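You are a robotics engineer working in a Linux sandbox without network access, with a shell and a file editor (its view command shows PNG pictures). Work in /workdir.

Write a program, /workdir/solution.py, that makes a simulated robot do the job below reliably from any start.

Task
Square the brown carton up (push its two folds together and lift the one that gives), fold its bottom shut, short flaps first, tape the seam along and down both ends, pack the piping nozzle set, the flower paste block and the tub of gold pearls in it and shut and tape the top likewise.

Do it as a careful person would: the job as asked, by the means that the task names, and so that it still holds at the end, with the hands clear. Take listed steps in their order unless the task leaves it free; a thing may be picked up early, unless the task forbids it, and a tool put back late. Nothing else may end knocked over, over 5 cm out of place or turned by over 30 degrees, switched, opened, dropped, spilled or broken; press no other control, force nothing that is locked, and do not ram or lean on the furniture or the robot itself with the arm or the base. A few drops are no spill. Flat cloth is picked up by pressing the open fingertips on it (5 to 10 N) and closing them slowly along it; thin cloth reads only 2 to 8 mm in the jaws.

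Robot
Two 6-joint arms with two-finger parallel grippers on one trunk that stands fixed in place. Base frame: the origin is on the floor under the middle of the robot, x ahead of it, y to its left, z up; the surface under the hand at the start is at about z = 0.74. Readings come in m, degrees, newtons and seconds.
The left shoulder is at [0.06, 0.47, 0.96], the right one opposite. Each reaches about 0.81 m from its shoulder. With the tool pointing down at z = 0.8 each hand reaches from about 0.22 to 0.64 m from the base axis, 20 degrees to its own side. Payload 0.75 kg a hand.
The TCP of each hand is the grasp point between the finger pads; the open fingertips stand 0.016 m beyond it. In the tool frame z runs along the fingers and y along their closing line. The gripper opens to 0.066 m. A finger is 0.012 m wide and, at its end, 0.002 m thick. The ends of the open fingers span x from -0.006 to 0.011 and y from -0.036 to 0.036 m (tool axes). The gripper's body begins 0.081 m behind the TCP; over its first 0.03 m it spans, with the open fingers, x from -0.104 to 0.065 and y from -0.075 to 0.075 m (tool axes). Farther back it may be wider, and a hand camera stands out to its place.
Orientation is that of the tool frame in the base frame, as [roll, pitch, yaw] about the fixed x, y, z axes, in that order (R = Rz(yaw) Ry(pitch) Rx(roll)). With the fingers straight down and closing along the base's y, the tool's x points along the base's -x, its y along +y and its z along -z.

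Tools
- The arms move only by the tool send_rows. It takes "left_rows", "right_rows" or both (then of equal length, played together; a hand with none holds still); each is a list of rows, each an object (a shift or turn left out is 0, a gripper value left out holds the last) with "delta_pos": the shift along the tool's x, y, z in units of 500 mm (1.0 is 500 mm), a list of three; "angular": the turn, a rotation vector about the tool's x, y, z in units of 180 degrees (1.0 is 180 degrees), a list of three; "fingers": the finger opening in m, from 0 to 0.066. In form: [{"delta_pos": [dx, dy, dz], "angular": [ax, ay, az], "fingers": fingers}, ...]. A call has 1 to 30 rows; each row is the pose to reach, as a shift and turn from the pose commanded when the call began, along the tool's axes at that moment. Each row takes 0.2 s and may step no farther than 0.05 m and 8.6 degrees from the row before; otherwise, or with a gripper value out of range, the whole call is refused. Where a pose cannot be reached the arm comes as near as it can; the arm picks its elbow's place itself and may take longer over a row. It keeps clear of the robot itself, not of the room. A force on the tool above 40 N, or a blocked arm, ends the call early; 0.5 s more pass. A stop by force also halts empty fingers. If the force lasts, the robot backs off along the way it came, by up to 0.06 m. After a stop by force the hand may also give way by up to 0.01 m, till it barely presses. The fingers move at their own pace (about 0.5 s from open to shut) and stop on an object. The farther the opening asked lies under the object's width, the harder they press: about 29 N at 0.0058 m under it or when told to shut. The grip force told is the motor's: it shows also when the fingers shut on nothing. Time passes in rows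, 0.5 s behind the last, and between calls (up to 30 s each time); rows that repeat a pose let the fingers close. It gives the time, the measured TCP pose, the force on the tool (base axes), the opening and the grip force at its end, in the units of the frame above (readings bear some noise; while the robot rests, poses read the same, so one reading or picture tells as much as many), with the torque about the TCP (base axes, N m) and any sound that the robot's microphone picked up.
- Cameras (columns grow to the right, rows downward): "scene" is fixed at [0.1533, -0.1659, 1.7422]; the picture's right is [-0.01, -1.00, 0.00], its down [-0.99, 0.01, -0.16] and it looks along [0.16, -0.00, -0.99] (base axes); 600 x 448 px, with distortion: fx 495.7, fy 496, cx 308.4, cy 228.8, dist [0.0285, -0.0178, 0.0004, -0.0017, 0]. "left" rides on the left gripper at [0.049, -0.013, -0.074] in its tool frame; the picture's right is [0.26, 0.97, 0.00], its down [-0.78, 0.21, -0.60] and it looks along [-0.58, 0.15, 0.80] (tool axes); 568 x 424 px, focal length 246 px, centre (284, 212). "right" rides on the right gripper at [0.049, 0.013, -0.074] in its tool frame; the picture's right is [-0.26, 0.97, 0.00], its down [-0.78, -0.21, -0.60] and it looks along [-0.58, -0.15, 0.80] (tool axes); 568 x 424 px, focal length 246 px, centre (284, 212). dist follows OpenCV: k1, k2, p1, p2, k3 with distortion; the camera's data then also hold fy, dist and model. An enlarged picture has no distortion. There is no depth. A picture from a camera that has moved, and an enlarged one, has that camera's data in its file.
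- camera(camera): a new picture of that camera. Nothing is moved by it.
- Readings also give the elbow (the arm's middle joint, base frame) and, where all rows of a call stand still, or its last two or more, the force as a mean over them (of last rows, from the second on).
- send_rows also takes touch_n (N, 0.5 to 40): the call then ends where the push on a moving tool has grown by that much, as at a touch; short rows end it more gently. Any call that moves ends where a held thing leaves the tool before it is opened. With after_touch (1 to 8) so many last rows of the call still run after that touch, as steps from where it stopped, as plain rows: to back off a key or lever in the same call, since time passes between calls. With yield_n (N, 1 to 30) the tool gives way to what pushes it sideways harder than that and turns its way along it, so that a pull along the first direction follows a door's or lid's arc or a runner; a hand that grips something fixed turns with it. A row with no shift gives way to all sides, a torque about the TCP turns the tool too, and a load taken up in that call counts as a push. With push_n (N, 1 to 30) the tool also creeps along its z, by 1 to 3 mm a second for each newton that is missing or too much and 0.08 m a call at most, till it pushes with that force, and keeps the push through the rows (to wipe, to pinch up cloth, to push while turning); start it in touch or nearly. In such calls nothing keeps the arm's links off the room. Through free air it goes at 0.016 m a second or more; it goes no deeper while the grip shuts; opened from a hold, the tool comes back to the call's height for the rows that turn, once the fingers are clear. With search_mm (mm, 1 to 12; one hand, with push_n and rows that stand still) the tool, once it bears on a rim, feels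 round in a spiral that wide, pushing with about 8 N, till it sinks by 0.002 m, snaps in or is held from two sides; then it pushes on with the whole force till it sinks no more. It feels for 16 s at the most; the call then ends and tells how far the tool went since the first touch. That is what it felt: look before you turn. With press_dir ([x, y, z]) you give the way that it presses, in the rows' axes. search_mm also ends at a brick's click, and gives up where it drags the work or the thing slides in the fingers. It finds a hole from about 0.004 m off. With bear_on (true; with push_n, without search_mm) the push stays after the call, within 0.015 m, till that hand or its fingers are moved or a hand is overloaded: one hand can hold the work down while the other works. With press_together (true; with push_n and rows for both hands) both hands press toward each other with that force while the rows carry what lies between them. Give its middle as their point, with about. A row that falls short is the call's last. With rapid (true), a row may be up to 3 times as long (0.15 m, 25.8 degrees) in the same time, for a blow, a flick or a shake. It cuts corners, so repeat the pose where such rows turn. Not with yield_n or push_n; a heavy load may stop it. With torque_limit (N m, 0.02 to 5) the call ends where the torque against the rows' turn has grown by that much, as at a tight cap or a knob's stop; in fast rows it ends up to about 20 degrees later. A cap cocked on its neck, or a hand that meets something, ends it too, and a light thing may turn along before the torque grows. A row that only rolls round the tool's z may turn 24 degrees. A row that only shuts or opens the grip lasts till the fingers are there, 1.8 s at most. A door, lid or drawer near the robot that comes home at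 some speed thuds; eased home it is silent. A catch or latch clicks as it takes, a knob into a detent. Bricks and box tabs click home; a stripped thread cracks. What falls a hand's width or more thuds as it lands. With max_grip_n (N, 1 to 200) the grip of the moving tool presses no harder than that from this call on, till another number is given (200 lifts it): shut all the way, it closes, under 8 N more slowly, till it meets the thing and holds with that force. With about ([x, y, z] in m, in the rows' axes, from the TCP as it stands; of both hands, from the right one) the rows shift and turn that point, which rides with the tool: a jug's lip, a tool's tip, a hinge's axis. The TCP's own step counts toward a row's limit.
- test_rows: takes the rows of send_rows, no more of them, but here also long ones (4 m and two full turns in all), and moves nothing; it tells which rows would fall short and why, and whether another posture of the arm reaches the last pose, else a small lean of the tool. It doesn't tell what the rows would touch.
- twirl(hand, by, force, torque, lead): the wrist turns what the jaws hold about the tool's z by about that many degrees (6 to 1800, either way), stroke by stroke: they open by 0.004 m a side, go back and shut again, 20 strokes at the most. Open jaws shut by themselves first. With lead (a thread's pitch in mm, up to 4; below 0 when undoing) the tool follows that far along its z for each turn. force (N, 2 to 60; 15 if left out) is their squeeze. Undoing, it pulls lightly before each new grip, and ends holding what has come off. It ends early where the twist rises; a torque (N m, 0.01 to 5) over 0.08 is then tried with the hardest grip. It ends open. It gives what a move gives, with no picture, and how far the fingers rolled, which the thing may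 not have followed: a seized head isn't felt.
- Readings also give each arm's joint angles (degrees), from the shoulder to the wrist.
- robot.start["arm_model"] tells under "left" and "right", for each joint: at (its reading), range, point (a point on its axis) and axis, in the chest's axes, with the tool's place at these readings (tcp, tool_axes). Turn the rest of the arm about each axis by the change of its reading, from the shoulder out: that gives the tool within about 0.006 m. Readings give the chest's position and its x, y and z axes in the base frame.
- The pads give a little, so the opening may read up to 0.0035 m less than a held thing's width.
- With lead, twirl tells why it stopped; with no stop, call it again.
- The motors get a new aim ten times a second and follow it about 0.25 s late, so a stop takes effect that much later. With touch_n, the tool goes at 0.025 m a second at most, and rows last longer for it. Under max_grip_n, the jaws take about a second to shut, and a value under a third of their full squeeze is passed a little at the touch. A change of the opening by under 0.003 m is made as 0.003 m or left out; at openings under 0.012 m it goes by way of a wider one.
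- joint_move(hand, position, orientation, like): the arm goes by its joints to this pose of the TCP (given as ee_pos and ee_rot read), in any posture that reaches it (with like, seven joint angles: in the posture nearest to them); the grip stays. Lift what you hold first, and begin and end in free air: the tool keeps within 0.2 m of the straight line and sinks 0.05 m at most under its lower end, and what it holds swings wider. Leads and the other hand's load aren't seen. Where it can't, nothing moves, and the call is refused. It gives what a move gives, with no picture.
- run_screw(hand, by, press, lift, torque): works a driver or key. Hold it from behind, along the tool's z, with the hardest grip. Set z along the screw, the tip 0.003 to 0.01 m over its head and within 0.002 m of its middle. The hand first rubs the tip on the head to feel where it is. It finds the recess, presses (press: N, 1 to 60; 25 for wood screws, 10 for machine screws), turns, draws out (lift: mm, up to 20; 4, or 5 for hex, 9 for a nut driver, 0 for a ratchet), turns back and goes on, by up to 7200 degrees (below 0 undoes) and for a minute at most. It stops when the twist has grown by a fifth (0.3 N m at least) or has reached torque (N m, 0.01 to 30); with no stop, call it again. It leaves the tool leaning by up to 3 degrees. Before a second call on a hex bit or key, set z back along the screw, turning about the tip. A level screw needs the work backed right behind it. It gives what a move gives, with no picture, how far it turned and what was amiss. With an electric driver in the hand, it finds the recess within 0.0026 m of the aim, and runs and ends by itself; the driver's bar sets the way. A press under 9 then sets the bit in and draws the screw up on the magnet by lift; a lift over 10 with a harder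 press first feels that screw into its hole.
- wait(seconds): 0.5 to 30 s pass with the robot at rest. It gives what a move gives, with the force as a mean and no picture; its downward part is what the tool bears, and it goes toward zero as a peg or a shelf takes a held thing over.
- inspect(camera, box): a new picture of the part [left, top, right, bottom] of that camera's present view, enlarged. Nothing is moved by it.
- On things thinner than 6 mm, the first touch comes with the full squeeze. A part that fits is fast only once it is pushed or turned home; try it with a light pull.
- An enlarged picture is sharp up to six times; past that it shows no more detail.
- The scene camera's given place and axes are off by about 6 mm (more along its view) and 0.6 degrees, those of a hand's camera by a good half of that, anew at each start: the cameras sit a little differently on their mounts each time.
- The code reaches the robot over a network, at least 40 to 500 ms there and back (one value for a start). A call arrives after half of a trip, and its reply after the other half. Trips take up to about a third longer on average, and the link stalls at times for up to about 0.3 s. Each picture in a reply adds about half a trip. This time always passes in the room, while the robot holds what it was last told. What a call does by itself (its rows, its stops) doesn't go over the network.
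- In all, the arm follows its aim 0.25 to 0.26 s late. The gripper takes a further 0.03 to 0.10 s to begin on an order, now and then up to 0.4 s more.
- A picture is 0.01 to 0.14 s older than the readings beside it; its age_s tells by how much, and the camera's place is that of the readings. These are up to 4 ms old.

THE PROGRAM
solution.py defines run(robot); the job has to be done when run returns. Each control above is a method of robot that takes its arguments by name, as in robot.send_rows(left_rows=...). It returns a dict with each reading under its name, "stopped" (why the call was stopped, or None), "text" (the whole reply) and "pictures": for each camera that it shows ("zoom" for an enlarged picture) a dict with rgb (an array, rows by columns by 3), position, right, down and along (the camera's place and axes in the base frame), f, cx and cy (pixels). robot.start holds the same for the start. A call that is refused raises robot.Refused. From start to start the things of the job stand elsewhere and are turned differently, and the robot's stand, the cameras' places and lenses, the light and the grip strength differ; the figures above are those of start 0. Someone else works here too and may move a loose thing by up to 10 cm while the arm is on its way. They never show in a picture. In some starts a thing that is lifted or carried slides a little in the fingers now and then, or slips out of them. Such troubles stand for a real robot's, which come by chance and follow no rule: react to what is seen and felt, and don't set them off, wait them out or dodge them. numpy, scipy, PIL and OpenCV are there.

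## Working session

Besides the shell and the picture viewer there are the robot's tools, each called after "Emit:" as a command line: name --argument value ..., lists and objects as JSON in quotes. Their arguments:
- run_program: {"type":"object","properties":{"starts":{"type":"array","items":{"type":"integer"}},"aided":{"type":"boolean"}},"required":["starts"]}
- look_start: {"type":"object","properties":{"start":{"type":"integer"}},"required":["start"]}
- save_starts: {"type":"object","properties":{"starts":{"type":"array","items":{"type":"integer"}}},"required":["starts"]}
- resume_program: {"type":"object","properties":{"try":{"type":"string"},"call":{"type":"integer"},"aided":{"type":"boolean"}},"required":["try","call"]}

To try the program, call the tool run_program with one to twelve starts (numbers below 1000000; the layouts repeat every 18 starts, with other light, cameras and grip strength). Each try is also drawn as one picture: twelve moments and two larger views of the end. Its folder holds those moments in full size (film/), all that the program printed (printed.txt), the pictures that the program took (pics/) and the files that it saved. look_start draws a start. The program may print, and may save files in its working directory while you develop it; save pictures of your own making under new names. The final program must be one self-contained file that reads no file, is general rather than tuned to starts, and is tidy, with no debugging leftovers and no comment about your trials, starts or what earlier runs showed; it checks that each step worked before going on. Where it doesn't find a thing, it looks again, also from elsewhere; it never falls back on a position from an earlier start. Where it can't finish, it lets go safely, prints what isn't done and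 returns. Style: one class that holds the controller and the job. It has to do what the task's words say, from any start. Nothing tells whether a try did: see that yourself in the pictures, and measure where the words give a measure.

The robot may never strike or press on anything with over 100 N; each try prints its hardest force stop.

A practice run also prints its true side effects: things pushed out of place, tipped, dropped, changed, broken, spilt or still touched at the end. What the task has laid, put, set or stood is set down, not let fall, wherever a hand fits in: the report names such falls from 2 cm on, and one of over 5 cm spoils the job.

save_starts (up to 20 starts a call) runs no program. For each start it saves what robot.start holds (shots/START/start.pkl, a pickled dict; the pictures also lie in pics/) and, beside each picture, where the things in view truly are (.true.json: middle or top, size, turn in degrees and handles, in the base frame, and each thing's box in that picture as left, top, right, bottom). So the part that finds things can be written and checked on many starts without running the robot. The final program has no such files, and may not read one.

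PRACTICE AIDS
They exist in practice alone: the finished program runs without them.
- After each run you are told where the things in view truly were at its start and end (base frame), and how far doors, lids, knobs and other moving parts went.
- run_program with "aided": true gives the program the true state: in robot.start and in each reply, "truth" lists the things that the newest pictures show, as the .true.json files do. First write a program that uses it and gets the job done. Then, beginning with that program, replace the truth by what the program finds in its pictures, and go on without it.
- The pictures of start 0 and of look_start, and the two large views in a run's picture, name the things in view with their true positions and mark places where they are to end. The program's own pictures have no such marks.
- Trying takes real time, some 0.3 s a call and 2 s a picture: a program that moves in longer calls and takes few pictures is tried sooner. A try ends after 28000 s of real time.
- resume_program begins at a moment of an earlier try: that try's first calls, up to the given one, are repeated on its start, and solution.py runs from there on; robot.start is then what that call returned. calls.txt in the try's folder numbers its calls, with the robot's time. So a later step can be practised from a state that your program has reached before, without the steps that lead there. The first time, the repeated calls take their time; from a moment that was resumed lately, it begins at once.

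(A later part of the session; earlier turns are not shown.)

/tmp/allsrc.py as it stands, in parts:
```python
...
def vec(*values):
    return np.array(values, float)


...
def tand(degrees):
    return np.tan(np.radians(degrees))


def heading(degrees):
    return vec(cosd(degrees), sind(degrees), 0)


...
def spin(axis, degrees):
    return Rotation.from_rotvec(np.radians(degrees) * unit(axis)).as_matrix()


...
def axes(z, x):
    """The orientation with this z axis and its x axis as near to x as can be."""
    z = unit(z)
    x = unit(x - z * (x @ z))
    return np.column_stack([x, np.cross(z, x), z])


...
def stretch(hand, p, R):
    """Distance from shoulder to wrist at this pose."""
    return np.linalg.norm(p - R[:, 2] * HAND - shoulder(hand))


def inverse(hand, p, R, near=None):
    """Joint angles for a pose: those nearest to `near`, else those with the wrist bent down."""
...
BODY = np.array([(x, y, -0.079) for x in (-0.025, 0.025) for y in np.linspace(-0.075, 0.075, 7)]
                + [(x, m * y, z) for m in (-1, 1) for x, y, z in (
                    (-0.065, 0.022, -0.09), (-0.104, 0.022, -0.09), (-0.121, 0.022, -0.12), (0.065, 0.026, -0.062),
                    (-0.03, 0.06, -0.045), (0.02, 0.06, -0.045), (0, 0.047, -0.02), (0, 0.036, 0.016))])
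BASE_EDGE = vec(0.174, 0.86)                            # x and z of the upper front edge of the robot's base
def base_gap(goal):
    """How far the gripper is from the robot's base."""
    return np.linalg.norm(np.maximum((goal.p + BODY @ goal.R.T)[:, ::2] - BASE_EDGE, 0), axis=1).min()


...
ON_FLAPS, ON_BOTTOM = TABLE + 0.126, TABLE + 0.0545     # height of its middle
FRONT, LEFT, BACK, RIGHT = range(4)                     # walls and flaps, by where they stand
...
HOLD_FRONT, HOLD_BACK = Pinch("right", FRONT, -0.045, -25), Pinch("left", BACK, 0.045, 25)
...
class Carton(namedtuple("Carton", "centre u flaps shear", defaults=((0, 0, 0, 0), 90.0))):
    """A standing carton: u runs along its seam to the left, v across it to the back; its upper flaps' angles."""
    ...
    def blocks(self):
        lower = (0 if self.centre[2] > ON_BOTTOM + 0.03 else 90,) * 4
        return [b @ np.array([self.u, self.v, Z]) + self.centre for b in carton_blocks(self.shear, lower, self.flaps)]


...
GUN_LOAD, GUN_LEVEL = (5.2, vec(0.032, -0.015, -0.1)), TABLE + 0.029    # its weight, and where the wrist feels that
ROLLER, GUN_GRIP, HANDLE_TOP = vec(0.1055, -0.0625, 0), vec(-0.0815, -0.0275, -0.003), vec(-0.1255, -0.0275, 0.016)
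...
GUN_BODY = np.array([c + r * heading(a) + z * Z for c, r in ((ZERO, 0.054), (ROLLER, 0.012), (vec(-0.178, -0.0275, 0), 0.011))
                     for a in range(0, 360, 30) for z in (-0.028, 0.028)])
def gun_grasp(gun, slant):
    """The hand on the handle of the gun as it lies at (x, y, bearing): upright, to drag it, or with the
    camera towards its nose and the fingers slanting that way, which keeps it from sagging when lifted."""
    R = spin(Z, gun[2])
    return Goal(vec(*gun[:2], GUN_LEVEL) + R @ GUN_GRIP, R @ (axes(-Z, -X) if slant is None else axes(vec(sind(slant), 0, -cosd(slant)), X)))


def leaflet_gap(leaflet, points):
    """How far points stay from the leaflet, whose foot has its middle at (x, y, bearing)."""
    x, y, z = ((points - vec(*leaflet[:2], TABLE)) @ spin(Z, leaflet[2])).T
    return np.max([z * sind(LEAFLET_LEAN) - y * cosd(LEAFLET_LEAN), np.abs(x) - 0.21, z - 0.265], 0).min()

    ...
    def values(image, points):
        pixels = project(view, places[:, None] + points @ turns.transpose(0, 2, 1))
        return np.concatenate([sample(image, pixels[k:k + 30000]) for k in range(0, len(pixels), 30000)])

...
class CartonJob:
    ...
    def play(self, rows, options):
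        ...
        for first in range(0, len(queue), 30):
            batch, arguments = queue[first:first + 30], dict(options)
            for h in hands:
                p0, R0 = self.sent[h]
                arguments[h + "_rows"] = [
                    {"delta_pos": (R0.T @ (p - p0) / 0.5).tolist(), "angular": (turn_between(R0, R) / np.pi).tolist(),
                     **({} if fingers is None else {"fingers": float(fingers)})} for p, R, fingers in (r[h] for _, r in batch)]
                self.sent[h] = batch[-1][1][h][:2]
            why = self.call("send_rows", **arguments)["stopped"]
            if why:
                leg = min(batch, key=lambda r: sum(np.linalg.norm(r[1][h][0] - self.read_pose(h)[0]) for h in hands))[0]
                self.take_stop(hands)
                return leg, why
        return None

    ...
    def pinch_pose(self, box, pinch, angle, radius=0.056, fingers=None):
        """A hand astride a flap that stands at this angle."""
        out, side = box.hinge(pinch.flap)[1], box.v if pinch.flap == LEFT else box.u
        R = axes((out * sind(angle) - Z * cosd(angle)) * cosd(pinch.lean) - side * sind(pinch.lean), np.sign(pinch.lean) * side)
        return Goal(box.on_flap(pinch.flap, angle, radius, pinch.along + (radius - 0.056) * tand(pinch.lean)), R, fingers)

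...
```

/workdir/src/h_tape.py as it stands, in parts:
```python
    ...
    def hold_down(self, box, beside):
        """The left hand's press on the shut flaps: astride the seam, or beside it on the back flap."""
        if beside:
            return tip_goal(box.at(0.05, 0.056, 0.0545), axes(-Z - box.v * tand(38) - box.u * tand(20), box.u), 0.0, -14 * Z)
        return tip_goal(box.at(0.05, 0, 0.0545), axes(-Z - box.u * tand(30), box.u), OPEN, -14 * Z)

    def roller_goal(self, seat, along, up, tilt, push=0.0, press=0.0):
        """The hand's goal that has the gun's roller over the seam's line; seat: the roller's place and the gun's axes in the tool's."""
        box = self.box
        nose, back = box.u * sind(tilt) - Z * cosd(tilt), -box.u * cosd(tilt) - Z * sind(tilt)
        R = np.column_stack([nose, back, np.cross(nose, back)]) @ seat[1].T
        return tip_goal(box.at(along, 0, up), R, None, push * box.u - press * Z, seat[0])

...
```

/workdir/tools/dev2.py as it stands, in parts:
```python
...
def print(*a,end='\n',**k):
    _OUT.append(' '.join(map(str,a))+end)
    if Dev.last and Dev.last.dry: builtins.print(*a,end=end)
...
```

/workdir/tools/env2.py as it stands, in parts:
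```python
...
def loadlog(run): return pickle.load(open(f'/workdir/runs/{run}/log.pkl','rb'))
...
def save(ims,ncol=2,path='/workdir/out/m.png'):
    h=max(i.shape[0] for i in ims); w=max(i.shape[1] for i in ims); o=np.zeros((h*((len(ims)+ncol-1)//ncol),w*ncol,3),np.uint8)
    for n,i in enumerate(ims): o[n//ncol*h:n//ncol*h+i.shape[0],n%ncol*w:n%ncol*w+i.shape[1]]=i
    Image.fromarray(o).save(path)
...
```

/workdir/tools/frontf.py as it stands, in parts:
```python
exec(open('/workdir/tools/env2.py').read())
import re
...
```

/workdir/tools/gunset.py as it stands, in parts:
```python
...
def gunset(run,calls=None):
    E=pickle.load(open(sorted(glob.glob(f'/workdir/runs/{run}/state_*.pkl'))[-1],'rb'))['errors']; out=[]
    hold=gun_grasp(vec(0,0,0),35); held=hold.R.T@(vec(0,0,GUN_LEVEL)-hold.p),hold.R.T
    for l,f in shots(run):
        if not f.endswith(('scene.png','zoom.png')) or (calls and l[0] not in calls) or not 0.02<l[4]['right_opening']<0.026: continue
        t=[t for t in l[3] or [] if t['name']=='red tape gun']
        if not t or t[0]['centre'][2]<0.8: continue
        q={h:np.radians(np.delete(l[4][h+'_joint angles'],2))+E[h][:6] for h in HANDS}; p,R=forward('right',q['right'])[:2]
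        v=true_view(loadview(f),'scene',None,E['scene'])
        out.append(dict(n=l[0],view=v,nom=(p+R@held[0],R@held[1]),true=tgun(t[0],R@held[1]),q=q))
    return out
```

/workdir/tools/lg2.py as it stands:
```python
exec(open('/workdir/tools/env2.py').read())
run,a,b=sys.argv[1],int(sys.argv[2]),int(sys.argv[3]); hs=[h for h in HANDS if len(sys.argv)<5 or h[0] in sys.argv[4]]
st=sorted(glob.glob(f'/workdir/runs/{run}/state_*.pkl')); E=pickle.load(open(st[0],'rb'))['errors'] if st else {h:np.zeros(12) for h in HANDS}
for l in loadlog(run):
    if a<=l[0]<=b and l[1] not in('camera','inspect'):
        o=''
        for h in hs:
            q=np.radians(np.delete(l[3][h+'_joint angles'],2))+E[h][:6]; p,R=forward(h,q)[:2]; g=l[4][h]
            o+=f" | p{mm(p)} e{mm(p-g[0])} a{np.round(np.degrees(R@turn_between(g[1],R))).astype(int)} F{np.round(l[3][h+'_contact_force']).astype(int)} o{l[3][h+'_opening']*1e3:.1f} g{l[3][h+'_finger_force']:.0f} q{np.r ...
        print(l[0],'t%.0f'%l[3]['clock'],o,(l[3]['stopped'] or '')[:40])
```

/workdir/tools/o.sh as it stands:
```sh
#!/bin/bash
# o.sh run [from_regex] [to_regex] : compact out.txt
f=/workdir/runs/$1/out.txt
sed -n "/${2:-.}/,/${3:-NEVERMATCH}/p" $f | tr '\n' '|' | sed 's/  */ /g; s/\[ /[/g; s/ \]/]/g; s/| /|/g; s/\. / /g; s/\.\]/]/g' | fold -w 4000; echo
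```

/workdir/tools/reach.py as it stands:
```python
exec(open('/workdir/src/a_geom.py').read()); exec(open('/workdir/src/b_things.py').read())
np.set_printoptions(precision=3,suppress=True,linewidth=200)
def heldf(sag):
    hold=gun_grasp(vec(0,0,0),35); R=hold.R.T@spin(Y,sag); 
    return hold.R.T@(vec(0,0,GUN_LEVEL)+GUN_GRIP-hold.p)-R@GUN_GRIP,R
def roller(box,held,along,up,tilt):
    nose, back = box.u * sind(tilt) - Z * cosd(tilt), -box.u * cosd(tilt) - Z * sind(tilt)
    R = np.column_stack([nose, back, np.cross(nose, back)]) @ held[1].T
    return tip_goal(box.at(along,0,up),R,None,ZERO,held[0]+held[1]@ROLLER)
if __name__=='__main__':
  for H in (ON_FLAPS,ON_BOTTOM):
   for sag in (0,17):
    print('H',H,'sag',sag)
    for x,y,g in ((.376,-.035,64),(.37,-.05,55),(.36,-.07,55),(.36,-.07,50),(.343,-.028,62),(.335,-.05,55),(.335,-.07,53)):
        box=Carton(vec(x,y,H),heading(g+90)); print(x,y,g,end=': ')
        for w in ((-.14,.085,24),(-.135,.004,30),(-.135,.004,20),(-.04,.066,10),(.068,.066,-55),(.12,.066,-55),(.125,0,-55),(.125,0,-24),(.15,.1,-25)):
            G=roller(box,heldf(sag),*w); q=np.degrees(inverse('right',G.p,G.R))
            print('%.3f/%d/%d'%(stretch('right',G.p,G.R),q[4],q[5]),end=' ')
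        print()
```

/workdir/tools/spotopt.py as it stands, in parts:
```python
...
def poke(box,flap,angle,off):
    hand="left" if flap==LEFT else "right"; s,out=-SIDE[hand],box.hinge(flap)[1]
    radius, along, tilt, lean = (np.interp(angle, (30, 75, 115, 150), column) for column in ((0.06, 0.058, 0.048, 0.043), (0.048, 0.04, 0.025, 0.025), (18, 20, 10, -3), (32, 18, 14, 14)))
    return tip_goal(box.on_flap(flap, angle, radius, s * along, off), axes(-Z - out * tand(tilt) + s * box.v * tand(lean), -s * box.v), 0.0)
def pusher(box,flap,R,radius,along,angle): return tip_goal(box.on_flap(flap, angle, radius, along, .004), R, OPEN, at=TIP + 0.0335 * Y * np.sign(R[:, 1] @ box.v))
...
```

```bash
cd /workdir && cat > tools/lw.py <<'EOF'
import re,sys
for r in sys.argv[1:]:
    s=open(f'/workdir/runs/{r}/out.txt').read(); s=re.sub(r' +',' ',s).replace('[ ','[').replace('\n','|')
    for m in re.finditer(r'T\d+/3/0 (.*?)T-55/0.5/7 (.*?)T-55/0/5.5(.*?)T-55/0/0(.*?)T-45',s):
        o=lambda t:' '.join(x[1:] for x in re.findall(r'o(\d\d\.\d)',t))
        e=[(int(a.split()[1])-int(b),d.split()[1]) for b,a,d in re.findall(r'>-?\d+,(-?\d+),-?\d+\S* TRUE \[(.*?)\] th\S+ dw \[(.*?)\]',m.group(2)+m.group(4))]
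        w=m.group(1).split('felt')[0]
        print(r[9:],'W1',o(w),'| top',o(m.group(2)),'| W2',re.findall(r'felt (\d+)',m.group(4)),re.sub(r'TRUE.*?box \[.*?\] -?\d+','',m.group(4)).count('rip'),o(m.group(4)),'e',' '.join('%d(%s)'%x for x in e))
EOF
python3 tools/lw.py 061_start{1,2,6,9,11,12,15,16,17}
```

```text
1 W1 2.1 2.8 3.8 4.8 5.7 5.7 5.7 5.7 5.7 1.8 | top 4.1 4.4 5.1 | W2 ['51'] 0 5.1 6.4 7.1 7.1 7.1 7.1 e -12(-6) -35(-16) -41(-18)
1 W1 2.1 1.8 1.8 1.8 1.8 1.8 1.8 1.8 | top 2.4 2.8 2.8 | W2 ['22'] 0 2.8 2.8 2.8 2.8 2.8 2.8 e 41(7) 34(7) 34(7)
2 W1 2.0 2.4 3.3 3.8 3.9 3.9 3.9 3.8 2.5 | top 3.1 3.1 3.3 | W2 ['42'] 2 3.7 5.6 5.7 5.7 5.7 5.7 e 0(-1) -2(-4) -3(-4)
2 W1 1.8 2.2 3.1 3.5 3.7 4.2 4.8 2.2 | top 3.7 4.1 4.8 | W2 ['37'] 3 3.8 5.4 5.5 5.5 5.5 5.5 e -2(-2) -13(-7) -12(-7)
2 W1 1.8 2.2 3.1 3.5 4.8 5.7 5.9 2.1 | top 3.9 4.2 4.4 | W2 ['46'] 3 3.5 5.2 5.2 5.2 5.2 5.4 e -9(-2) -12(-5) -13(-5)
2 W1 2.0 2.6 3.4 4.8 6.0 6.3 5.1 | top 3.9 4.1 4.4 | W2 ['32'] 0 4.4 5.6 5.6 5.6 5.6 5.7 e -12(-4) -31(-11) -31(-11)
6 W1 1.8 2.4 3.5 3.8 4.1 4.1 4.1 3.8 1.6 | top 3.0 3.2 3.2 | W2 ['34'] 2 3.2 4.4 4.9 4.9 4.9 4.9 e 1(-1) -2(-3) -1(-3)
6 W1 1.8 2.1 3.0 3.2 3.8 4.6 4.6 4.6 2.4 | top 3.5 3.5 3.5 | W2 ['29'] 4 3.2 4.1 4.4 4.4 4.4 4.4 e -7(-2) -1(-1) -1(-2)
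9 W1 1.7 1.8 2.2 2.8 3.4 3.8 4.1 1.6 | top 3.0 3.0 3.0 | W2 ['32'] 2 1.8 2.2 3.0 3.6 3.9 4.0 e -2(-1) -6(-2) -16(-6)
9 W1 1.7 1.8 2.0 2.4 2.9 3.6 4.2 1.8 | top 2.9 3.4 3.8 | W2 ['42'] 1 2.6 3.4 4.1 4.1 4.1 4.2 e -5(-3) -15(-6) -19(-8)
11 W1 2.0 2.0 2.3 2.6 2.9 2.9 2.9 2.9 2.0 | top 2.6 2.9 2.9 | W2 ['32'] 2 2.0 2.3 2.9 2.9 2.9 2.9 e -4(-2) 1(-1) 1(0)
11 W1 2.0 2.0 2.0 2.3 2.3 2.3 2.3 2.3 2.3 | top 2.9 2.9 2.9 | W2 ['27'] 4 2.0 2.3 2.9 2.9 2.9 2.9 e -5(-1) -2(-1) 1(0)
12 W1 1.8 1.8 2.1 2.1 2.1 2.1 2.4 2.4 2.1 | top 2.4 2.8 2.8 | W2 ['34'] 2 1.8 2.1 2.4 2.4 2.8 2.8 e 2(-2) 5(-2) 0(-3)
12 W1 1.8 1.8 2.1 2.4 2.4 2.4 2.4 2.4 2.1 | top 2.4 3.1 3.1 | W2 ['28'] 4 1.8 2.1 2.1 2.4 2.4 2.4 e -4(-3) -7(-4) -5(-4)
15 W1 1.8 2.1 2.7 2.7 2.9 2.9 2.9 1.6 | top 2.7 2.7 2.9 | W2 ['17'] 2 2.1 2.3 3.1 3.1 3.1 3.1 e -1(-1) -1(-1) -3(-1)
15 W1 1.8 1.8 2.1 2.5 2.9 2.9 2.9 1.8 | top 2.9 3.1 3.1 | W2 ['22'] 4 1.8 2.1 2.7 2.9 2.9 2.9 e -1(-1) 1(0) 1(0)
16 W1 2.0 2.0 2.2 2.5 2.7 3.0 3.0 2.0 | top 2.7 2.7 2.7 | W2 ['29'] 2 1.7 2.0 2.5 2.7 2.7 2.7 e 2(1) 4(2) 5(3)
16 W1 2.0 2.0 2.2 2.5 3.0 3.0 2.5 | top 3.0 3.0 3.0 | W2 ['27'] 4 2.2 2.5 3.0 3.2 3.2 3.2 e -3(0) -4(-1) -6(-1)
17 W1 1.8 2.4 3.4 3.8 5.1 5.7 5.7 5.7 1.8 | top 3.4 3.4 4.1 | W2 ['39'] 3 4.1 6.4 6.4 6.4 6.4 6.4 e -1(-3) -13(-9) -15(-10)
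17 W1 1.8 2.4 3.8 5.4 6.4 6.4 6.4 6.4 1.8 | top 3.8 3.8 4.4 | W2 ['35'] 0 6.4 7.1 7.1 7.1 7.1 7.1 e -6(-6) -30(-16) -32(-17)
17 W1 1.8 2.4 3.4 4.1 5.1 5.4 5.7 5.7 1.8 | top 3.4 3.8 4.1 | W2 ['35'] 1 3.1 5.1 5.7 5.7 5.7 5.7 e -2(-4) -18(-9) -19(-10)
```

```bash
cd /workdir && python3 - <<'EOF'
import glob,re,pickle
from PIL import Image
W=Image.new('RGB',(1278,636))
for k,s in enumerate((2,9,11,12,16,6)):
    L=sorted(glob.glob(f'runs/061_start{s}/pics/*_left.png'),key=lambda f:int(f.split('/')[-1].split('_')[0]))
    f=L[-3] if s==2 else L[-1]; print(f)
    W.paste(Image.open(f).convert('RGB').resize((426,318)),(426*(k%3),318*(k//3)))
W.save('out/m.png')
EOF
sed -n '/^def tape_contrast/,/^def /p' src/b_vision.py
```

```text
runs/061_start2/pics/661_left.png
runs/061_start9/pics/664_left.png
runs/061_start11/pics/652_left.png
runs/061_start12/pics/627_left.png
runs/061_start16/pics/674_left.png
runs/061_start6/pics/664_left.png
def tape_contrast(view, points, across):
    """For each point on the seam's line, how much the colour there differs from that of the card beside it."""
    def warmth(offsets):
        return np.median(sample(tints(view)[1].astype(np.float32), project(view, points[:, None] + np.multiply.outer(offsets, across))), 1)

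    sides = [warmth(side * np.linspace(0.04, 0.06, 7)) for side in (-1, 1)]
    return np.min([np.abs(warmth(np.linspace(-0.012, 0.012, 9)) - side) for side in sides], 0)
```

View /workdir/out/m.png

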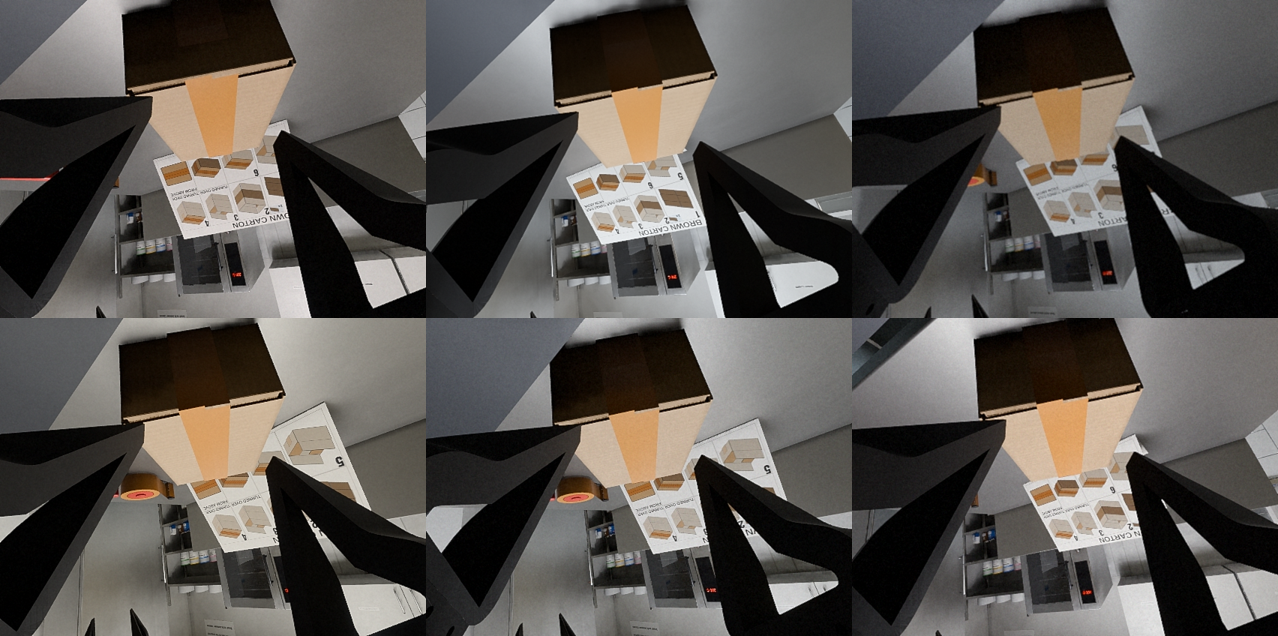

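```bash
cd /workdir && sed -n '/^def tints/,/^def /p' src/b_*.py | head -12; python3 -W ignore - <<'EOF'
exec(open('/workdir/tools/env2.py').read())
import re
for s in (1,17,2,6,9,15,16,11,12):
    L=[l for l in loadlog(f'061_start{s}') if l[1]=='send_rows' and 0.021<l[3]['right_opening']<0.0225]
    t=open(f'runs/061_start{s}/out.txt').read(); t=re.sub(r' +',' ',t).replace('\n','|')
    w=[re.sub(r'TRUE.*?box \[.*?\] +-?\d+|-?\d+,-?\d+>-?\d+,-?\d+,-?\d+|\d+ T\d+|[| ]+',' ',m).replace('/0','').split() for m in re.findall(r'felt \d+([^f]*?T\d+/3/0.*?)-?\d+,26>',t)]
    print(s,'grip %.1f'%np.median([l[3]['right_finger_force'] for l in L]),*[' '.join(x)+' ;' for x in w[:2]])
from PIL import Image
for f in('2/pics/661','11/pics/652','9/pics/664'):
    a=np.array(Image.open(f'runs/061_start{f}_left.png').convert('RGB')).astype(float)
    print([a[75:90,x:x+25].mean((0,1)).round(1).tolist() for x in (195,265,335)],a[75:90,195:220].std((0,1)).round(1))
EOF
```

```text
def tints(view):
    """Lightness, warmth (red against blue) and greenness of each pixel."""
    rgb = cv2.GaussianBlur(view.rgb.astype(np.float32), (0, 0), 0.7) + 3
    return rgb.mean(2), np.log(rgb[..., 0] / rgb[..., 2]), np.log(rgb[..., 1] ** 2 / (rgb[..., 0] * rgb[..., 2]))


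def card_map(view, expected):
1 grip 22.0 /3 o22.1 !rip /4.5 o22.8 /5.5 o23.8 !rip o24.8 ; /3 o22.1 /4.5 o21.8 /5.5 o21.8 o21.8 /3.5 ;
17 grip 21.0 /3 o21.8 /4.5 o22.4 !rip /5.5 o23.4 !rip o23.8 ; /3 o21.8 /4.5 o22.4 !rip /5.5 o23.8 !rip o25.4 ;
2 grip 21.9 /3 o22.0 !rip /4.5 o22.4 /5.5 o23.3 !rip o23.8 ; /3 o21.8 !rip /4.5 o22.2 /5.5 o23.1 !rip o23.5 !rip ;
6 grip 24.0 /3 o21.8 !rip /4.5 o22.4 /5.5 o23.5 !rip o23.8 ; /3 o21.8 !rip /4.5 o22.1 /5.5 o23.0 !rip o23.2 ;
9 grip 30.9 /3 o21.7 !rip /4.5 o21.8 /5.5 o22.2 !rip o22.8 ; !rip /3 o21.7 /4.5 o21.8 !rip /5.5 o22.0 !rip o22.4 ;
15 grip 33.0 /3 o21.8 !rip /4.5 o22.1 /5.5 o22.7 TRUE [-124 7 8] th15 dw [-5 3 -1] box !rip o22.7 ; /3 o21.8 !rip /4.5 o21.8 /5.5 o22.1 !rip o22.5 ;
16 grip 33.0 /3 o22.0 !rip /4.5 o22.0 /5.5 o22.2 !rip o22.5 ; /3 o22.0 !rip /4.5 o22.0 /5.5 o22.2 o22.5 !rip ;
11 grip 33.0 /3 o22.0 !rip /4.5 o22.0 /5.5 o22.3 !rip o22.6 ; /3 o22.0 !rip /4.5 o22.0 /5.5 o22.0 !rip o22.3 ;
12 grip 33.0 /3 o21.8 !rip /4.5 o21.8 /5.5 o22.1 !rip o22.1 ; !rip /3 o21.8 /4.5 o21.8 /5.5 o22.1 !rip o22.4 ;
[[20.5, 12.0, 3.6], [29.1, 18.7, 7.0], [82.0, 64.9, 47.5]] [4.1 3.5 2.4]
[[10.9, 5.8, 2.3], [25.4, 13.0, 3.8], [22.2, 13.7, 4.8]] [3.1 2.7 2.1]
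[[19.9, 11.9, 3.5], [37.7, 22.3, 8.9], [32.2, 21.4, 8.1]] [1.5 1.3 1.1]
```

```bash
cd /workdir && tools/o.sh 061_start6 'MARK 5shut' 'tape_seam' | cut -c1-900; python3 -W ignore tools/lg2.py 061_start6 511 517 r | cut -c1-150; tools/o.sh 061_start16 'MARK 2shut' 'STOP 259' | cut -c1-700;  python3 -W ignore tools/lg2.py 061_start16 251 260 r | cut -c1-150; tools/o.sh 061_start14 'MARK 2shut' 'STOP 262' | cut -c1-700;
```

```text
MARK 5shut 486 t876|488 box [354 -71] g61 err [-11 -5 1] -0.8 sh88/92 [90 90 90 90] s0.99 BB90 BT90 FB90 FT90 LB90 LT90 RB90 RT90|491 hover tape [-13 -8 -2] 1.9|498 held [-0 12 -0] [3 -1 -44] 2.0|499 held [-1 4 1] [-2 7 -7] 2.0|505 felt 10 |506 T30/3/0 -127,4>-124,-6,6o21.8 !rip |507 T30/4.5/0 -127,4>-124,-5,5o22.1 |508 T30/5.5/0 -127,4>-127,-4,2o23.0 TRUE [-120 -5 2] th27 dw [0 0 1] box [-8 8 -2] 1 !rip -127,18>-128,-4,17o23.2 -127,26>-133,-2,22o23.8 !rip -127,34>-131,-2,33o24.6 |513 T30/3.5/0 -127,42>-131,0,41o24.6 !rip -127,50>-125,2,54o24.6 -127,58>-86,6,81o22.4 !rip, snap STOP 516 row 3 (right hand): the force on the tool passed its limit |tape_seam: stopped in row 3 (right hand): the force on the tool passed its limit at 40 N (the readings are from after the stop)|
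511 t912  | p[ 575 -187  973] e[-2 -5  1] a[0 1 1] F[-9 -6 -7] o23.8 g24 q[ 14  45  51  51  82 -41] 
512 t912  | p[ 576 -188  981] e[-2 -6  1] a[0 0 1] F[-5 -5 -6] o24.6 g24 q[ 13  46  48  53  85 -38] 
513 t914  | p[ 578 -187  989] e[ 0 -6  0] a[0 0 1] F[-11  -5  -7] o24.6 g24 q[ 13  47  45  53  86 -36] 
514 t915  | p[ 578 -185  999] e[-1 -5  2] a[0 1 0] F[-7 -4 -6] o24.6 g24 q[ 13  47  44  53  87 -33] 
515 t916  | p[ 566 -169 1003] e[-12  12  -2] a[0 3 1] F[-5 -2 -6] o22.4 g24 q[ 15  47  43  54  88 -31] 
516 t917  | p[ 560 -167  975] e[ 22  -6 -57] a[ 3 14 -1] F[-12  -2  -5] o22.4 g24 q[ 16  45  50  51  84 -33] stopped in row 3 (right hand): the force
517 t918  | p[ 561 -167 1025] e[ 0  0 19] a[ 1 -2  0] F[ 1  0 -7] o21.8 g24 q[ 16  44  43  51  88 -28] 
MARK 2shut 244 t462|246 box [400 -115] g65 err [5 2 0] -0.1 sh92/92 [90 90 90 90] s1.00 BB90 FB90 LB90 RB90|248 hover tape [0 -1 0] 1.8|254 held [1 3 1] [8 2 -15] 2.3|255 held [1 -1 1] [-2 8 4] 2.3|STOP 256 row 4 (right hand): the force on the tool passed its limit |tape_seam: stopped in row 4 (right hand): the force on the tool passed its limit at 40 N (the readings are from after the stop)|tie r STOP 259 row 4 (right hand): the force on the tool passed its limit |
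251 t474  | p[ 397 -480  793] e[0 1 2] a[0 0 0] F[ 4 -2 -9] o21.7 g33 q[-16  15 143 100  25  39] 
252 t476  | p[ 358 -481 1006] e[ 1 -1  0] a[ 0  0 -1] F[ 0  0 -8] o21.7 g32 q[-19 -26 133  32  53 117] 
253 t483  | p[ 625 -216 1110] e[-1  1  2] a[0 0 0] F[-10  -2  -7] o21.7 g34 q[  9  47  25  54  85 -37] 
256 t486  | p[ 619 -211 1049] e[21 -2  1] a[ 0  6 -1] F[-12  -2  -6] o21.7 g33 q[ 10  42  44  52  77 -48] stopped in row 4 (right hand): the force
257 t486  | p[ 619 -209 1051] e[0 2 3] a[ 1 -1  0] F[ 0  0 -5] o21.7 g33 q[ 10  42  44  53  77 -48] 
258 t487  | p[ 620 -210 1049] e[1 1 0] a[ 0 -1  0] F[-1  0 -2] o21.7 g33 q[ 10  42  44  53  77 -48] 
259 t489  | p[ 622 -240 1018] e[265 240  12] a[-58 -99 136] F[-12  -2  -7] o21.7 g33 q[  8  41  50  50  76 -39] stopped in row 4 (right hand): the for
260 t494  | p[ 404 -471  807] e[ 8  9 11] a[ 1 -2  1] F[ 2  1 -1] o21.7 g33 q[-15  13 143  98  26  42] 
MARK 2shut 246 t523|248 box [324 -30] g73 err [-8 0 0] -0.1 sh92/92 [90 90 90 90] s1.00 BB89 FB90 LB90 RB90|251 hover tape [-9 0 -1] 2.0|257 held [1 1 3] [10 9 -12] 2.2|258 held [-2 -1 -0] [-3 2 11] 2.1|STOP 259 row 4 (right hand): the force on the tool passed its limit |tape_seam: stopped in row 4 (right hand): the force on the tool passed its limit at 40 N (the readings are from after the stop)|tie r STOP 262 row 4 (right hand): the force on the tool passed its limit |
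```

```bash
cd /workdir && cat tools/spotopt.py; sed -n 1,200p tools/dry2.py | grep -n -i "leaf\|plate\|table" | head -12
```

```text
exec(open('/workdir/tools/env2.py').read())
exec(open('/workdir/tools/reach.py').read().split("np.set_printoptions")[1].split("\n",1)[1].split("if __name__")[0])
J=CartonJob.__new__(CartonJob)
def poke(box,flap,angle,off):
    hand="left" if flap==LEFT else "right"; s,out=-SIDE[hand],box.hinge(flap)[1]
    radius, along, tilt, lean = (np.interp(angle, (30, 75, 115, 150), column) for column in ((0.06, 0.058, 0.048, 0.043), (0.048, 0.04, 0.025, 0.025), (18, 20, 10, -3), (32, 18, 14, 14)))
    return tip_goal(box.on_flap(flap, angle, radius, s * along, off), axes(-Z - out * tand(tilt) + s * box.v * tand(lean), -s * box.v), 0.0)
def pusher(box,flap,R,radius,along,angle): return tip_goal(box.on_flap(flap, angle, radius, along, .004), R, OPEN, at=TIP + 0.0335 * Y * np.sign(R[:, 1] @ box.v))
def poses(x,y,g,H,t1=30,t2=-55):
    def B(dx,dy,dg): return Carton(vec(x+dx*1e-3,y+dy*1e-3,H),heading(g+dg+90))
    P={}
    if H==ON_FLAPS:
        b=B(0,0,1); P['bend']=[('right',J.pinch_pose(b,BEND_LEFT,a,r)) for a,r in((0,.135),(0,.056),(55,.056))]
        b1,b2,b3=B(0,7,5),B(-4,11,5),B(6,16,10)
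    else: b1,b2,b3=B(0,0,0),B(-8,7,2),B(-3,3,7)
    P['hF']=[('right',J.pinch_pose(b1,HOLD_FRONT,0,r)) for r in(.135,.056)]
    P['pL']=[('left',poke(b1,LEFT,a,.004)) for a in(0,30,75,115,150)]
    P['hB']=[('left',J.pinch_pose(b2,HOLD_BACK,0,r)) for r in(.135,.056)]
    P['pR']=[('right',poke(b2,RIGHT,a,.004)) for a in(0,30,75,115,150)]
    P['fF']=[('right',pusher(b2,FRONT,axes(-Z + b2.v * tand(17) + b2.u * tand(12), b2.u),.06,al,a)) for a,al in((0,.03),(45,.02),(90,-.02))]
    P['fB']=[('left',pusher(b3,BACK,axes(-Z - b3.u * tand(30), b3.u),.047,.05,a)) for a in(0,45,90)]+[('left',J.hold_down(b3,k)) for k in(0,1)]
    P['t1']=[('right',roller(b3,heldf(s),*w)) for s in (3,18) for w in((-.125,.004,t1),(-.125,.06,t1))]
    P['t2']=[('right',roller(b3,heldf(s),*w)) for s in (3,18) for w in((.125,.066,t2),(.125,0,t2),(.125,0,-30))]
    return P
def rep(x,y,g,H,**k):
    P=poses(x,y,g,H,**k)
    return max(stretch(h,G.p,G.R) for v in P.values() for h,G in v),' '.join('%s %d'%(k,1e3*max(stretch(h,G.p,G.R) for h,G in v)) for k,v in P.items())+' gap %d'%(1e3*min(base_gap(G) for v in P.values() for h,G in v))+' xmax %d'%(1e3*max((G.p+BODY@G.R.T)[:,0].max() for v in P.values() for h,G in v))
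if __name__=='__main__':
  for H,cur in ((ON_FLAPS,((.325,-.078,44),(.337,-.058,48),(.355,-.058,48),(.37,-.058,48))),(ON_BOTTOM,((.32,-.11,35),(.335,-.092,40),(.35,-.075,44),(.37,-.075,44)))):
    for x,y,g in cur:
        print('cur',x,y,g,rep(x,y,g,H)[1])
        b=min(((rep(x,yy,gg,H),yy,gg) for yy in np.arange(-.14,-.04,.01) for gg in range(34,58,2)),key=lambda r:r[0][0]); print('  best %.2f %d'%b[1:],b[0][1])
13:LF=next((t for t in (list(ST['truth'].values()) if ST else last.get('truth',[])) if t['name']=='carton leaflet'),None)
48:                    if plate(B[h])<0.012: note(h[0]+' plate',plate(B[h])*1e3)
53:                        if g.min()<0.025: note(h[0]+' leaflet',g.min()*1e3)
55:                    if z<-0.005 or (B[h][0][:B[h][2]-60,2].min()<0.748): note(h[0]+' table',z*1e3)
```

```bash
cd /workdir && cat > tools/tapespot.py <<'EOF'
exec(open('/workdir/tools/env2.py').read())
J=CartonJob.__new__(CartonJob)
def seat(sag,tw):
    hold=gun_grasp(vec(0,0,0),35); R=hold.R.T; p=R@(vec(0,0,GUN_LEVEL)-hold.p)
    g=p+R@GUN_GRIP; R2=R@spin(Y,sag)@spin(Z,tw); return g+R2@(ROLLER-GUN_GRIP),R2
def path(box,lean=30,t2=-55):
    J.box=box; P={}
    def G(s,tw,*w): st=seat(s,tw); g=J.roller_goal(st,*w); return g,g.p+g.R@st[0],g.R@st[1]
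    S=(2,18)
    P['in']=[G(s,0,-.14,.085,24) for s in S]
    P['w1']=[G(s,tw,a,up,lean) for s in S for tw,a in((0,-.143),(8,-.122)) for up in(.004,.06)]
    P['land']=[G(s,0,-.092,.085,lean-2) for s in S]
    P['top']=[G(s,0,a,.066,t) for s in S for a,t in((-.04,8),(-.012,-34),(0,t2),(.065,t2),(.15,t2))]
    P['w2']=[G(s,tw,a,up,t) for s in S for tw,a,up,t in((0,.15,.04,t2),(-6,.12,0,t2),(-6,.12,0,-24),(0,.145,.01,-30))]
    P['out']=[G(s,0,*w) for s in S for w in((.15,.1,-25),(.05,.15,-15),(-.1,.15,5))]
    return P
def rep(x,y,g,H,depth,lean=30):
    box=Carton(vec(x,y,H),heading(g+90)); P=path(box,lean); A=[e for v in P.values() for e in v]
    st={k:max(stretch('right',G.p,G.R) for G,_,_ in v) for k,v in P.items()}
    pts=np.vstack([G.p+BODY@G.R.T for G,_,_ in A]+[r-R@ROLLER+GUN_BODY@R.T for _,r,R in A]+[G.p[None]-G.R[:,2]*d+.04*X for G,_,_ in A for d in(.15,.2)]+box.blocks())
    lg=min(leaflet_gap(vec(depth,-.2,t),pts) for t in(-82,-98))
    gun=np.vstack([r-R@ROLLER+GUN_BODY@R.T for _,r,R in A])
    bg=min(min(base_gap(G) for G,_,_ in A),np.linalg.norm(np.maximum(gun[:,::2]-BASE_EDGE,0),axis=1).min())
    q=np.degrees([inverse('right',G.p,G.R) for G,_,_ in A])
    return st,lg,bg,max(stretch('left',*J.hold_down(box,k)[:2]) for k in(0,1)),q
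if __name__=='__main__':
  for H in(ON_FLAPS,ON_BOTTOM):
    for depth in(.483,.53,.6,.7):
      out=[]
      for x in np.arange(max(.30,depth-.343),.38,.0125):
        for y in np.arange(-.16,-.04,.02):
          for g in range(25,60,5):
            st,lg,bg,ls,q=rep(x,y,g,H,depth); m=min((.575-max(*st.values(),ls))*1.5,lg-.01,bg-.015); out.append((m,x,y,g,st,lg,bg,ls,q))
      out.sort(key=lambda o:-o[0])
      for m,x,y,g,st,lg,bg,ls,q in out[:2]: print('%.3f d%.2f m%d  %.3f %.2f %d'%(H,depth,m*1e3,x,y,g),' '.join('%s%d'%(k,v*1e3) for k,v in st.items()),'leaf%d base%d left%d'%(lg*1e3,bg*1e3,ls*1e3),'q5 %d..%d'%(q[:,4].min(),q[:,4].max()))
  for a in((.354,-.071,61,ON_BOTTOM,.68),(.348,-.076,58,ON_BOTTOM,.64),(.379,-.085,57,ON_FLAPS,.53),(.349,-.087,66,ON_FLAPS,.64)):
    st,lg,bg,ls,q=rep(*a); print(a,' '.join('%s%d'%(k,v*1e3) for k,v in st.items()),'leaf%d base%d left%d'%(lg*1e3,bg*1e3,ls*1e3))
EOF
time python3 -W ignore tools/tapespot.py
```

```text
0.866 d0.48 m-1  0.312 -0.16 45 in488 w1483 land466 top570 w2561 out532 leaf12 base13 left559 q5 37..104
0.866 d0.48 m-7  0.312 -0.14 50 in511 w1507 land488 top561 w2553 out530 leaf4 base7 left547 q5 38..100
0.866 d0.53 m13  0.338 -0.16 45 in508 w1505 land486 top565 w2556 out532 leaf31 base35 left566 q5 38..101
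0.866 d0.53 m13  0.338 -0.14 50 in531 w1529 land508 top556 w2547 out533 leaf23 base28 left554 q5 40..97
0.866 d0.60 m25  0.350 -0.14 50 in542 w1540 land519 top553 w2544 out541 leaf72 base40 left557 q5 40..96
0.866 d0.60 m19  0.363 -0.14 50 in552 w1552 land529 top551 w2542 out549 leaf61 base52 left561 q5 41..94
0.866 d0.70 m22  0.357 -0.14 50 in548 w1547 land525 top552 w2543 out545 leaf152 base47 left560 q5 41..95
0.866 d0.70 m16  0.369 -0.14 50 in558 w1558 land535 top550 w2541 out553 leaf141 base59 left564 q5 41..94
0.794 d0.48 m-15  0.300 -0.16 40 in415 w1414 land394 top577 w2572 out510 leaf0 base0 left535 q5 21..104
0.794 d0.48 m-19  0.300 -0.14 45 in439 w1439 land417 top570 w2565 out508 leaf-9 base0 left522 q5 22..101
0.794 d0.53 m-2  0.338 -0.16 40 in447 w1448 land426 top571 w2566 out510 leaf8 base12 left556 q5 22..100
0.794 d0.53 m-12  0.350 -0.16 40 in458 w1459 land437 top570 w2564 out511 leaf-2 base18 left564 q5 23..99
0.794 d0.60 m3  0.350 -0.16 40 in458 w1459 land437 top570 w2564 out511 leaf57 base18 left564 q5 23..99
0.794 d0.60 m3  0.363 -0.16 40 in469 w1471 land448 top568 w2563 out512 leaf47 base18 left572 q5 24..97
0.794 d0.70 m3  0.357 -0.16 40 in464 w1466 land443 top569 w2564 out511 leaf137 base18 left568 q5 24..98
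0.794 d0.70 m3  0.357 -0.16 45 in488 w1492 land466 top540 w2535 out491 leaf125 base18 left557 q5 28..93
(0.354, -0.071, 61, 0.7945, 0.68) in575 w1582 land552 top528 w2522 out546 leaf90 base1 left497
(0.348, -0.076, 58, 0.7945, 0.64) in554 w1560 land532 top544 w2538 out532 leaf66 base1 left495
(0.379, -0.085, 57, 0.866, 0.53) in606 w1607 land583 top557 w2548 out593 leaf-18 base60 left527
(0.349, -0.087, 66, 0.866, 0.64) in621 w1625 land597 top521 w2496 out596 leaf86 base23 left536
real	0m16.581s
user	0m16.580s
sys	0m0.063s
```

```bash
cd /workdir && cat > tools/spot2.py <<'EOF'
exec(open('/workdir/tools/tapespot.py').read().split("if __name__")[0])
exec("def poke"+open('/workdir/tools/spotopt.py').read().split("def poke")[1].split("def poses")[0])
def ev(x,y,g,H,depth):
    def B(dx,dy,dg): return Carton(vec(x+dx*1e-3,y+dy*1e-3,H),heading(g+dg+90))
    b1,b2=B(0,0,0),B(5,0,1); d=(20,-8,14) if H==ON_FLAPS else (15,-3,11); b3=B(*d); P={}
    P['hF']=[('right',J.pinch_pose(b1,HOLD_FRONT,0,r)) for r in(.135,.056)]
    P['hB']=[('left',J.pinch_pose(b1,HOLD_BACK,0,.056))]
    P['pR']=[('right',poke(b2,RIGHT,a,.004)) for a in(0,30,75,115,150)]
    P['fF']=[('right',pusher(b2,FRONT,axes(-Z + b2.v * tand(17) + b2.u * tand(12), b2.u),.06,al,a)) for a,al in((0,.03),(45,.02),(90,-.02))]
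    P['fB']=[('left',pusher(b,BACK,axes(-Z - b.u * tand(30), b.u),.052,.05,a)) for a,b in((0,b2),(45,b3),(90,b3))]
    st={k:max(stretch(h,G.p,G.R) for h,G in v) for k,v in P.items()}; bg=min(base_gap(G) for v in P.values() for h,G in v)
    lg=min(leaflet_gap(vec(depth,-.2,t),np.vstack([G.p+BODY@G.R.T for v in P.values() for h,G in v]+b1.blocks())) for t in(-82,-98))
    s2,l2,g2,ls,q=rep(x+d[0]*1e-3,y+d[1]*1e-3,g+d[2],H,depth); st.update(s2); st['hold']=ls
    return min((.575-max(st.values()))*1.5,min(lg,l2)-.005,min(bg,g2)-.008),' '.join('%s%d'%(k,v*1e3) for k,v in st.items())+' leaf%d/%d base%d/%d'%(lg*1e3,l2*1e3,bg*1e3,g2*1e3)
if __name__=='__main__':
  for H in(ON_FLAPS,ON_BOTTOM):
    for depth in(.483,.53,.6,.7):
      out=[(*ev(x,y,g,H,depth),x,y,g) for x in np.arange(max(.29,depth-.343),.365,.01) for y in np.arange(-.17,-.08,.015) for g in range(28,50,3)]
      out.sort(key=lambda o:-o[0])
      for m,t,x,y,g in out[:2]: print('%.2f d%.2f m%d  %.3f %.3f %d'%(H,depth,m*1e3,x,y,g),t)
EOF
time python3 -W ignore tools/spot2.py
```

```text
0.87 d0.48 m2  0.290 -0.155 31 hF393 hB561 pR384 fF328 fB568 in486 w1481 land464 top567 w2559 out530 hold561 leaf61/14 base75/10
0.87 d0.48 m1  0.300 -0.155 31 hF399 hB565 pR391 fF332 fB571 in494 w1490 land472 top565 w2557 out530 hold563 leaf53/6 base84/19
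0.87 d0.53 m15  0.310 -0.140 34 hF418 hB554 pR412 fF346 fB563 in516 w1513 land493 top561 w2552 out530 hold556 leaf81/32 base94/23
0.87 d0.53 m14  0.320 -0.125 37 hF437 hB543 pR433 fF360 fB556 in538 w1537 land516 top556 w2547 out539 hold549 leaf68/19 base98/29
0.87 d0.60 m22  0.330 -0.125 37 hF444 hB547 pR441 fF365 fB559 in547 w1546 land524 top554 w2545 out545 hold552 leaf119/71 base100/38
0.87 d0.60 m21  0.320 -0.125 37 hF437 hB543 pR433 fF360 fB556 in538 w1537 land516 top556 w2547 out539 hold549 leaf128/79 base98/29
0.87 d0.70 m11  0.357 -0.125 34 hF456 hB564 pR456 fF380 fB565 in556 w1555 land534 top567 w2558 out555 hold558 leaf184/140 base109/69
0.87 d0.70 m6  0.357 -0.125 37 hF463 hB560 pR462 fF380 fB568 in570 w1570 land547 top549 w2540 out562 hold561 leaf182/133 base111/65
0.79 d0.48 m-8  0.290 -0.170 28 hF334 hB557 pR344 fF281 fB552 in415 w1414 land393 top569 w2564 out503 hold550 leaf62/-2 base24/0
0.79 d0.48 m-12  0.290 -0.140 31 hF353 hB527 pR367 fF303 fB527 in429 w1428 land408 top582 w2577 out517 hold522 leaf61/-7 base24/0
0.79 d0.53 m4  0.320 -0.170 28 hF356 hB571 pR369 fF297 fB560 in441 w1441 land419 top564 w2559 out503 hold568 leaf77/11 base26/12
0.79 d0.53 m-1  0.330 -0.170 28 hF364 hB575 pR377 fF302 fB563 in449 w1450 land428 top563 w2558 out504 hold574 leaf68/3 base32/18
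0.79 d0.60 m10  0.340 -0.155 31 hF384 hB564 pR399 fF318 fB556 in472 w1474 land450 top560 w2554 out505 hold559 leaf120/48 base41/18
0.79 d0.60 m10  0.340 -0.155 34 hF392 hB560 pR405 fF317 fB559 in486 w1490 land464 top543 w2537 out493 hold555 leaf118/41 base43/18
0.79 d0.70 m10  0.357 -0.140 34 hF411 hB556 pR427 fF339 fB551 in502 w1506 land480 top555 w2549 out507 hold550 leaf187/114 base58/18
0.79 d0.70 m10  0.357 -0.140 37 hF419 hB552 pR433 fF342 fB555 in517 w1522 land494 top537 w2531 out500 hold550 leaf185/107 base61/18
real	0m31.307s
user	0m31.407s
sys	0m0.047s
```

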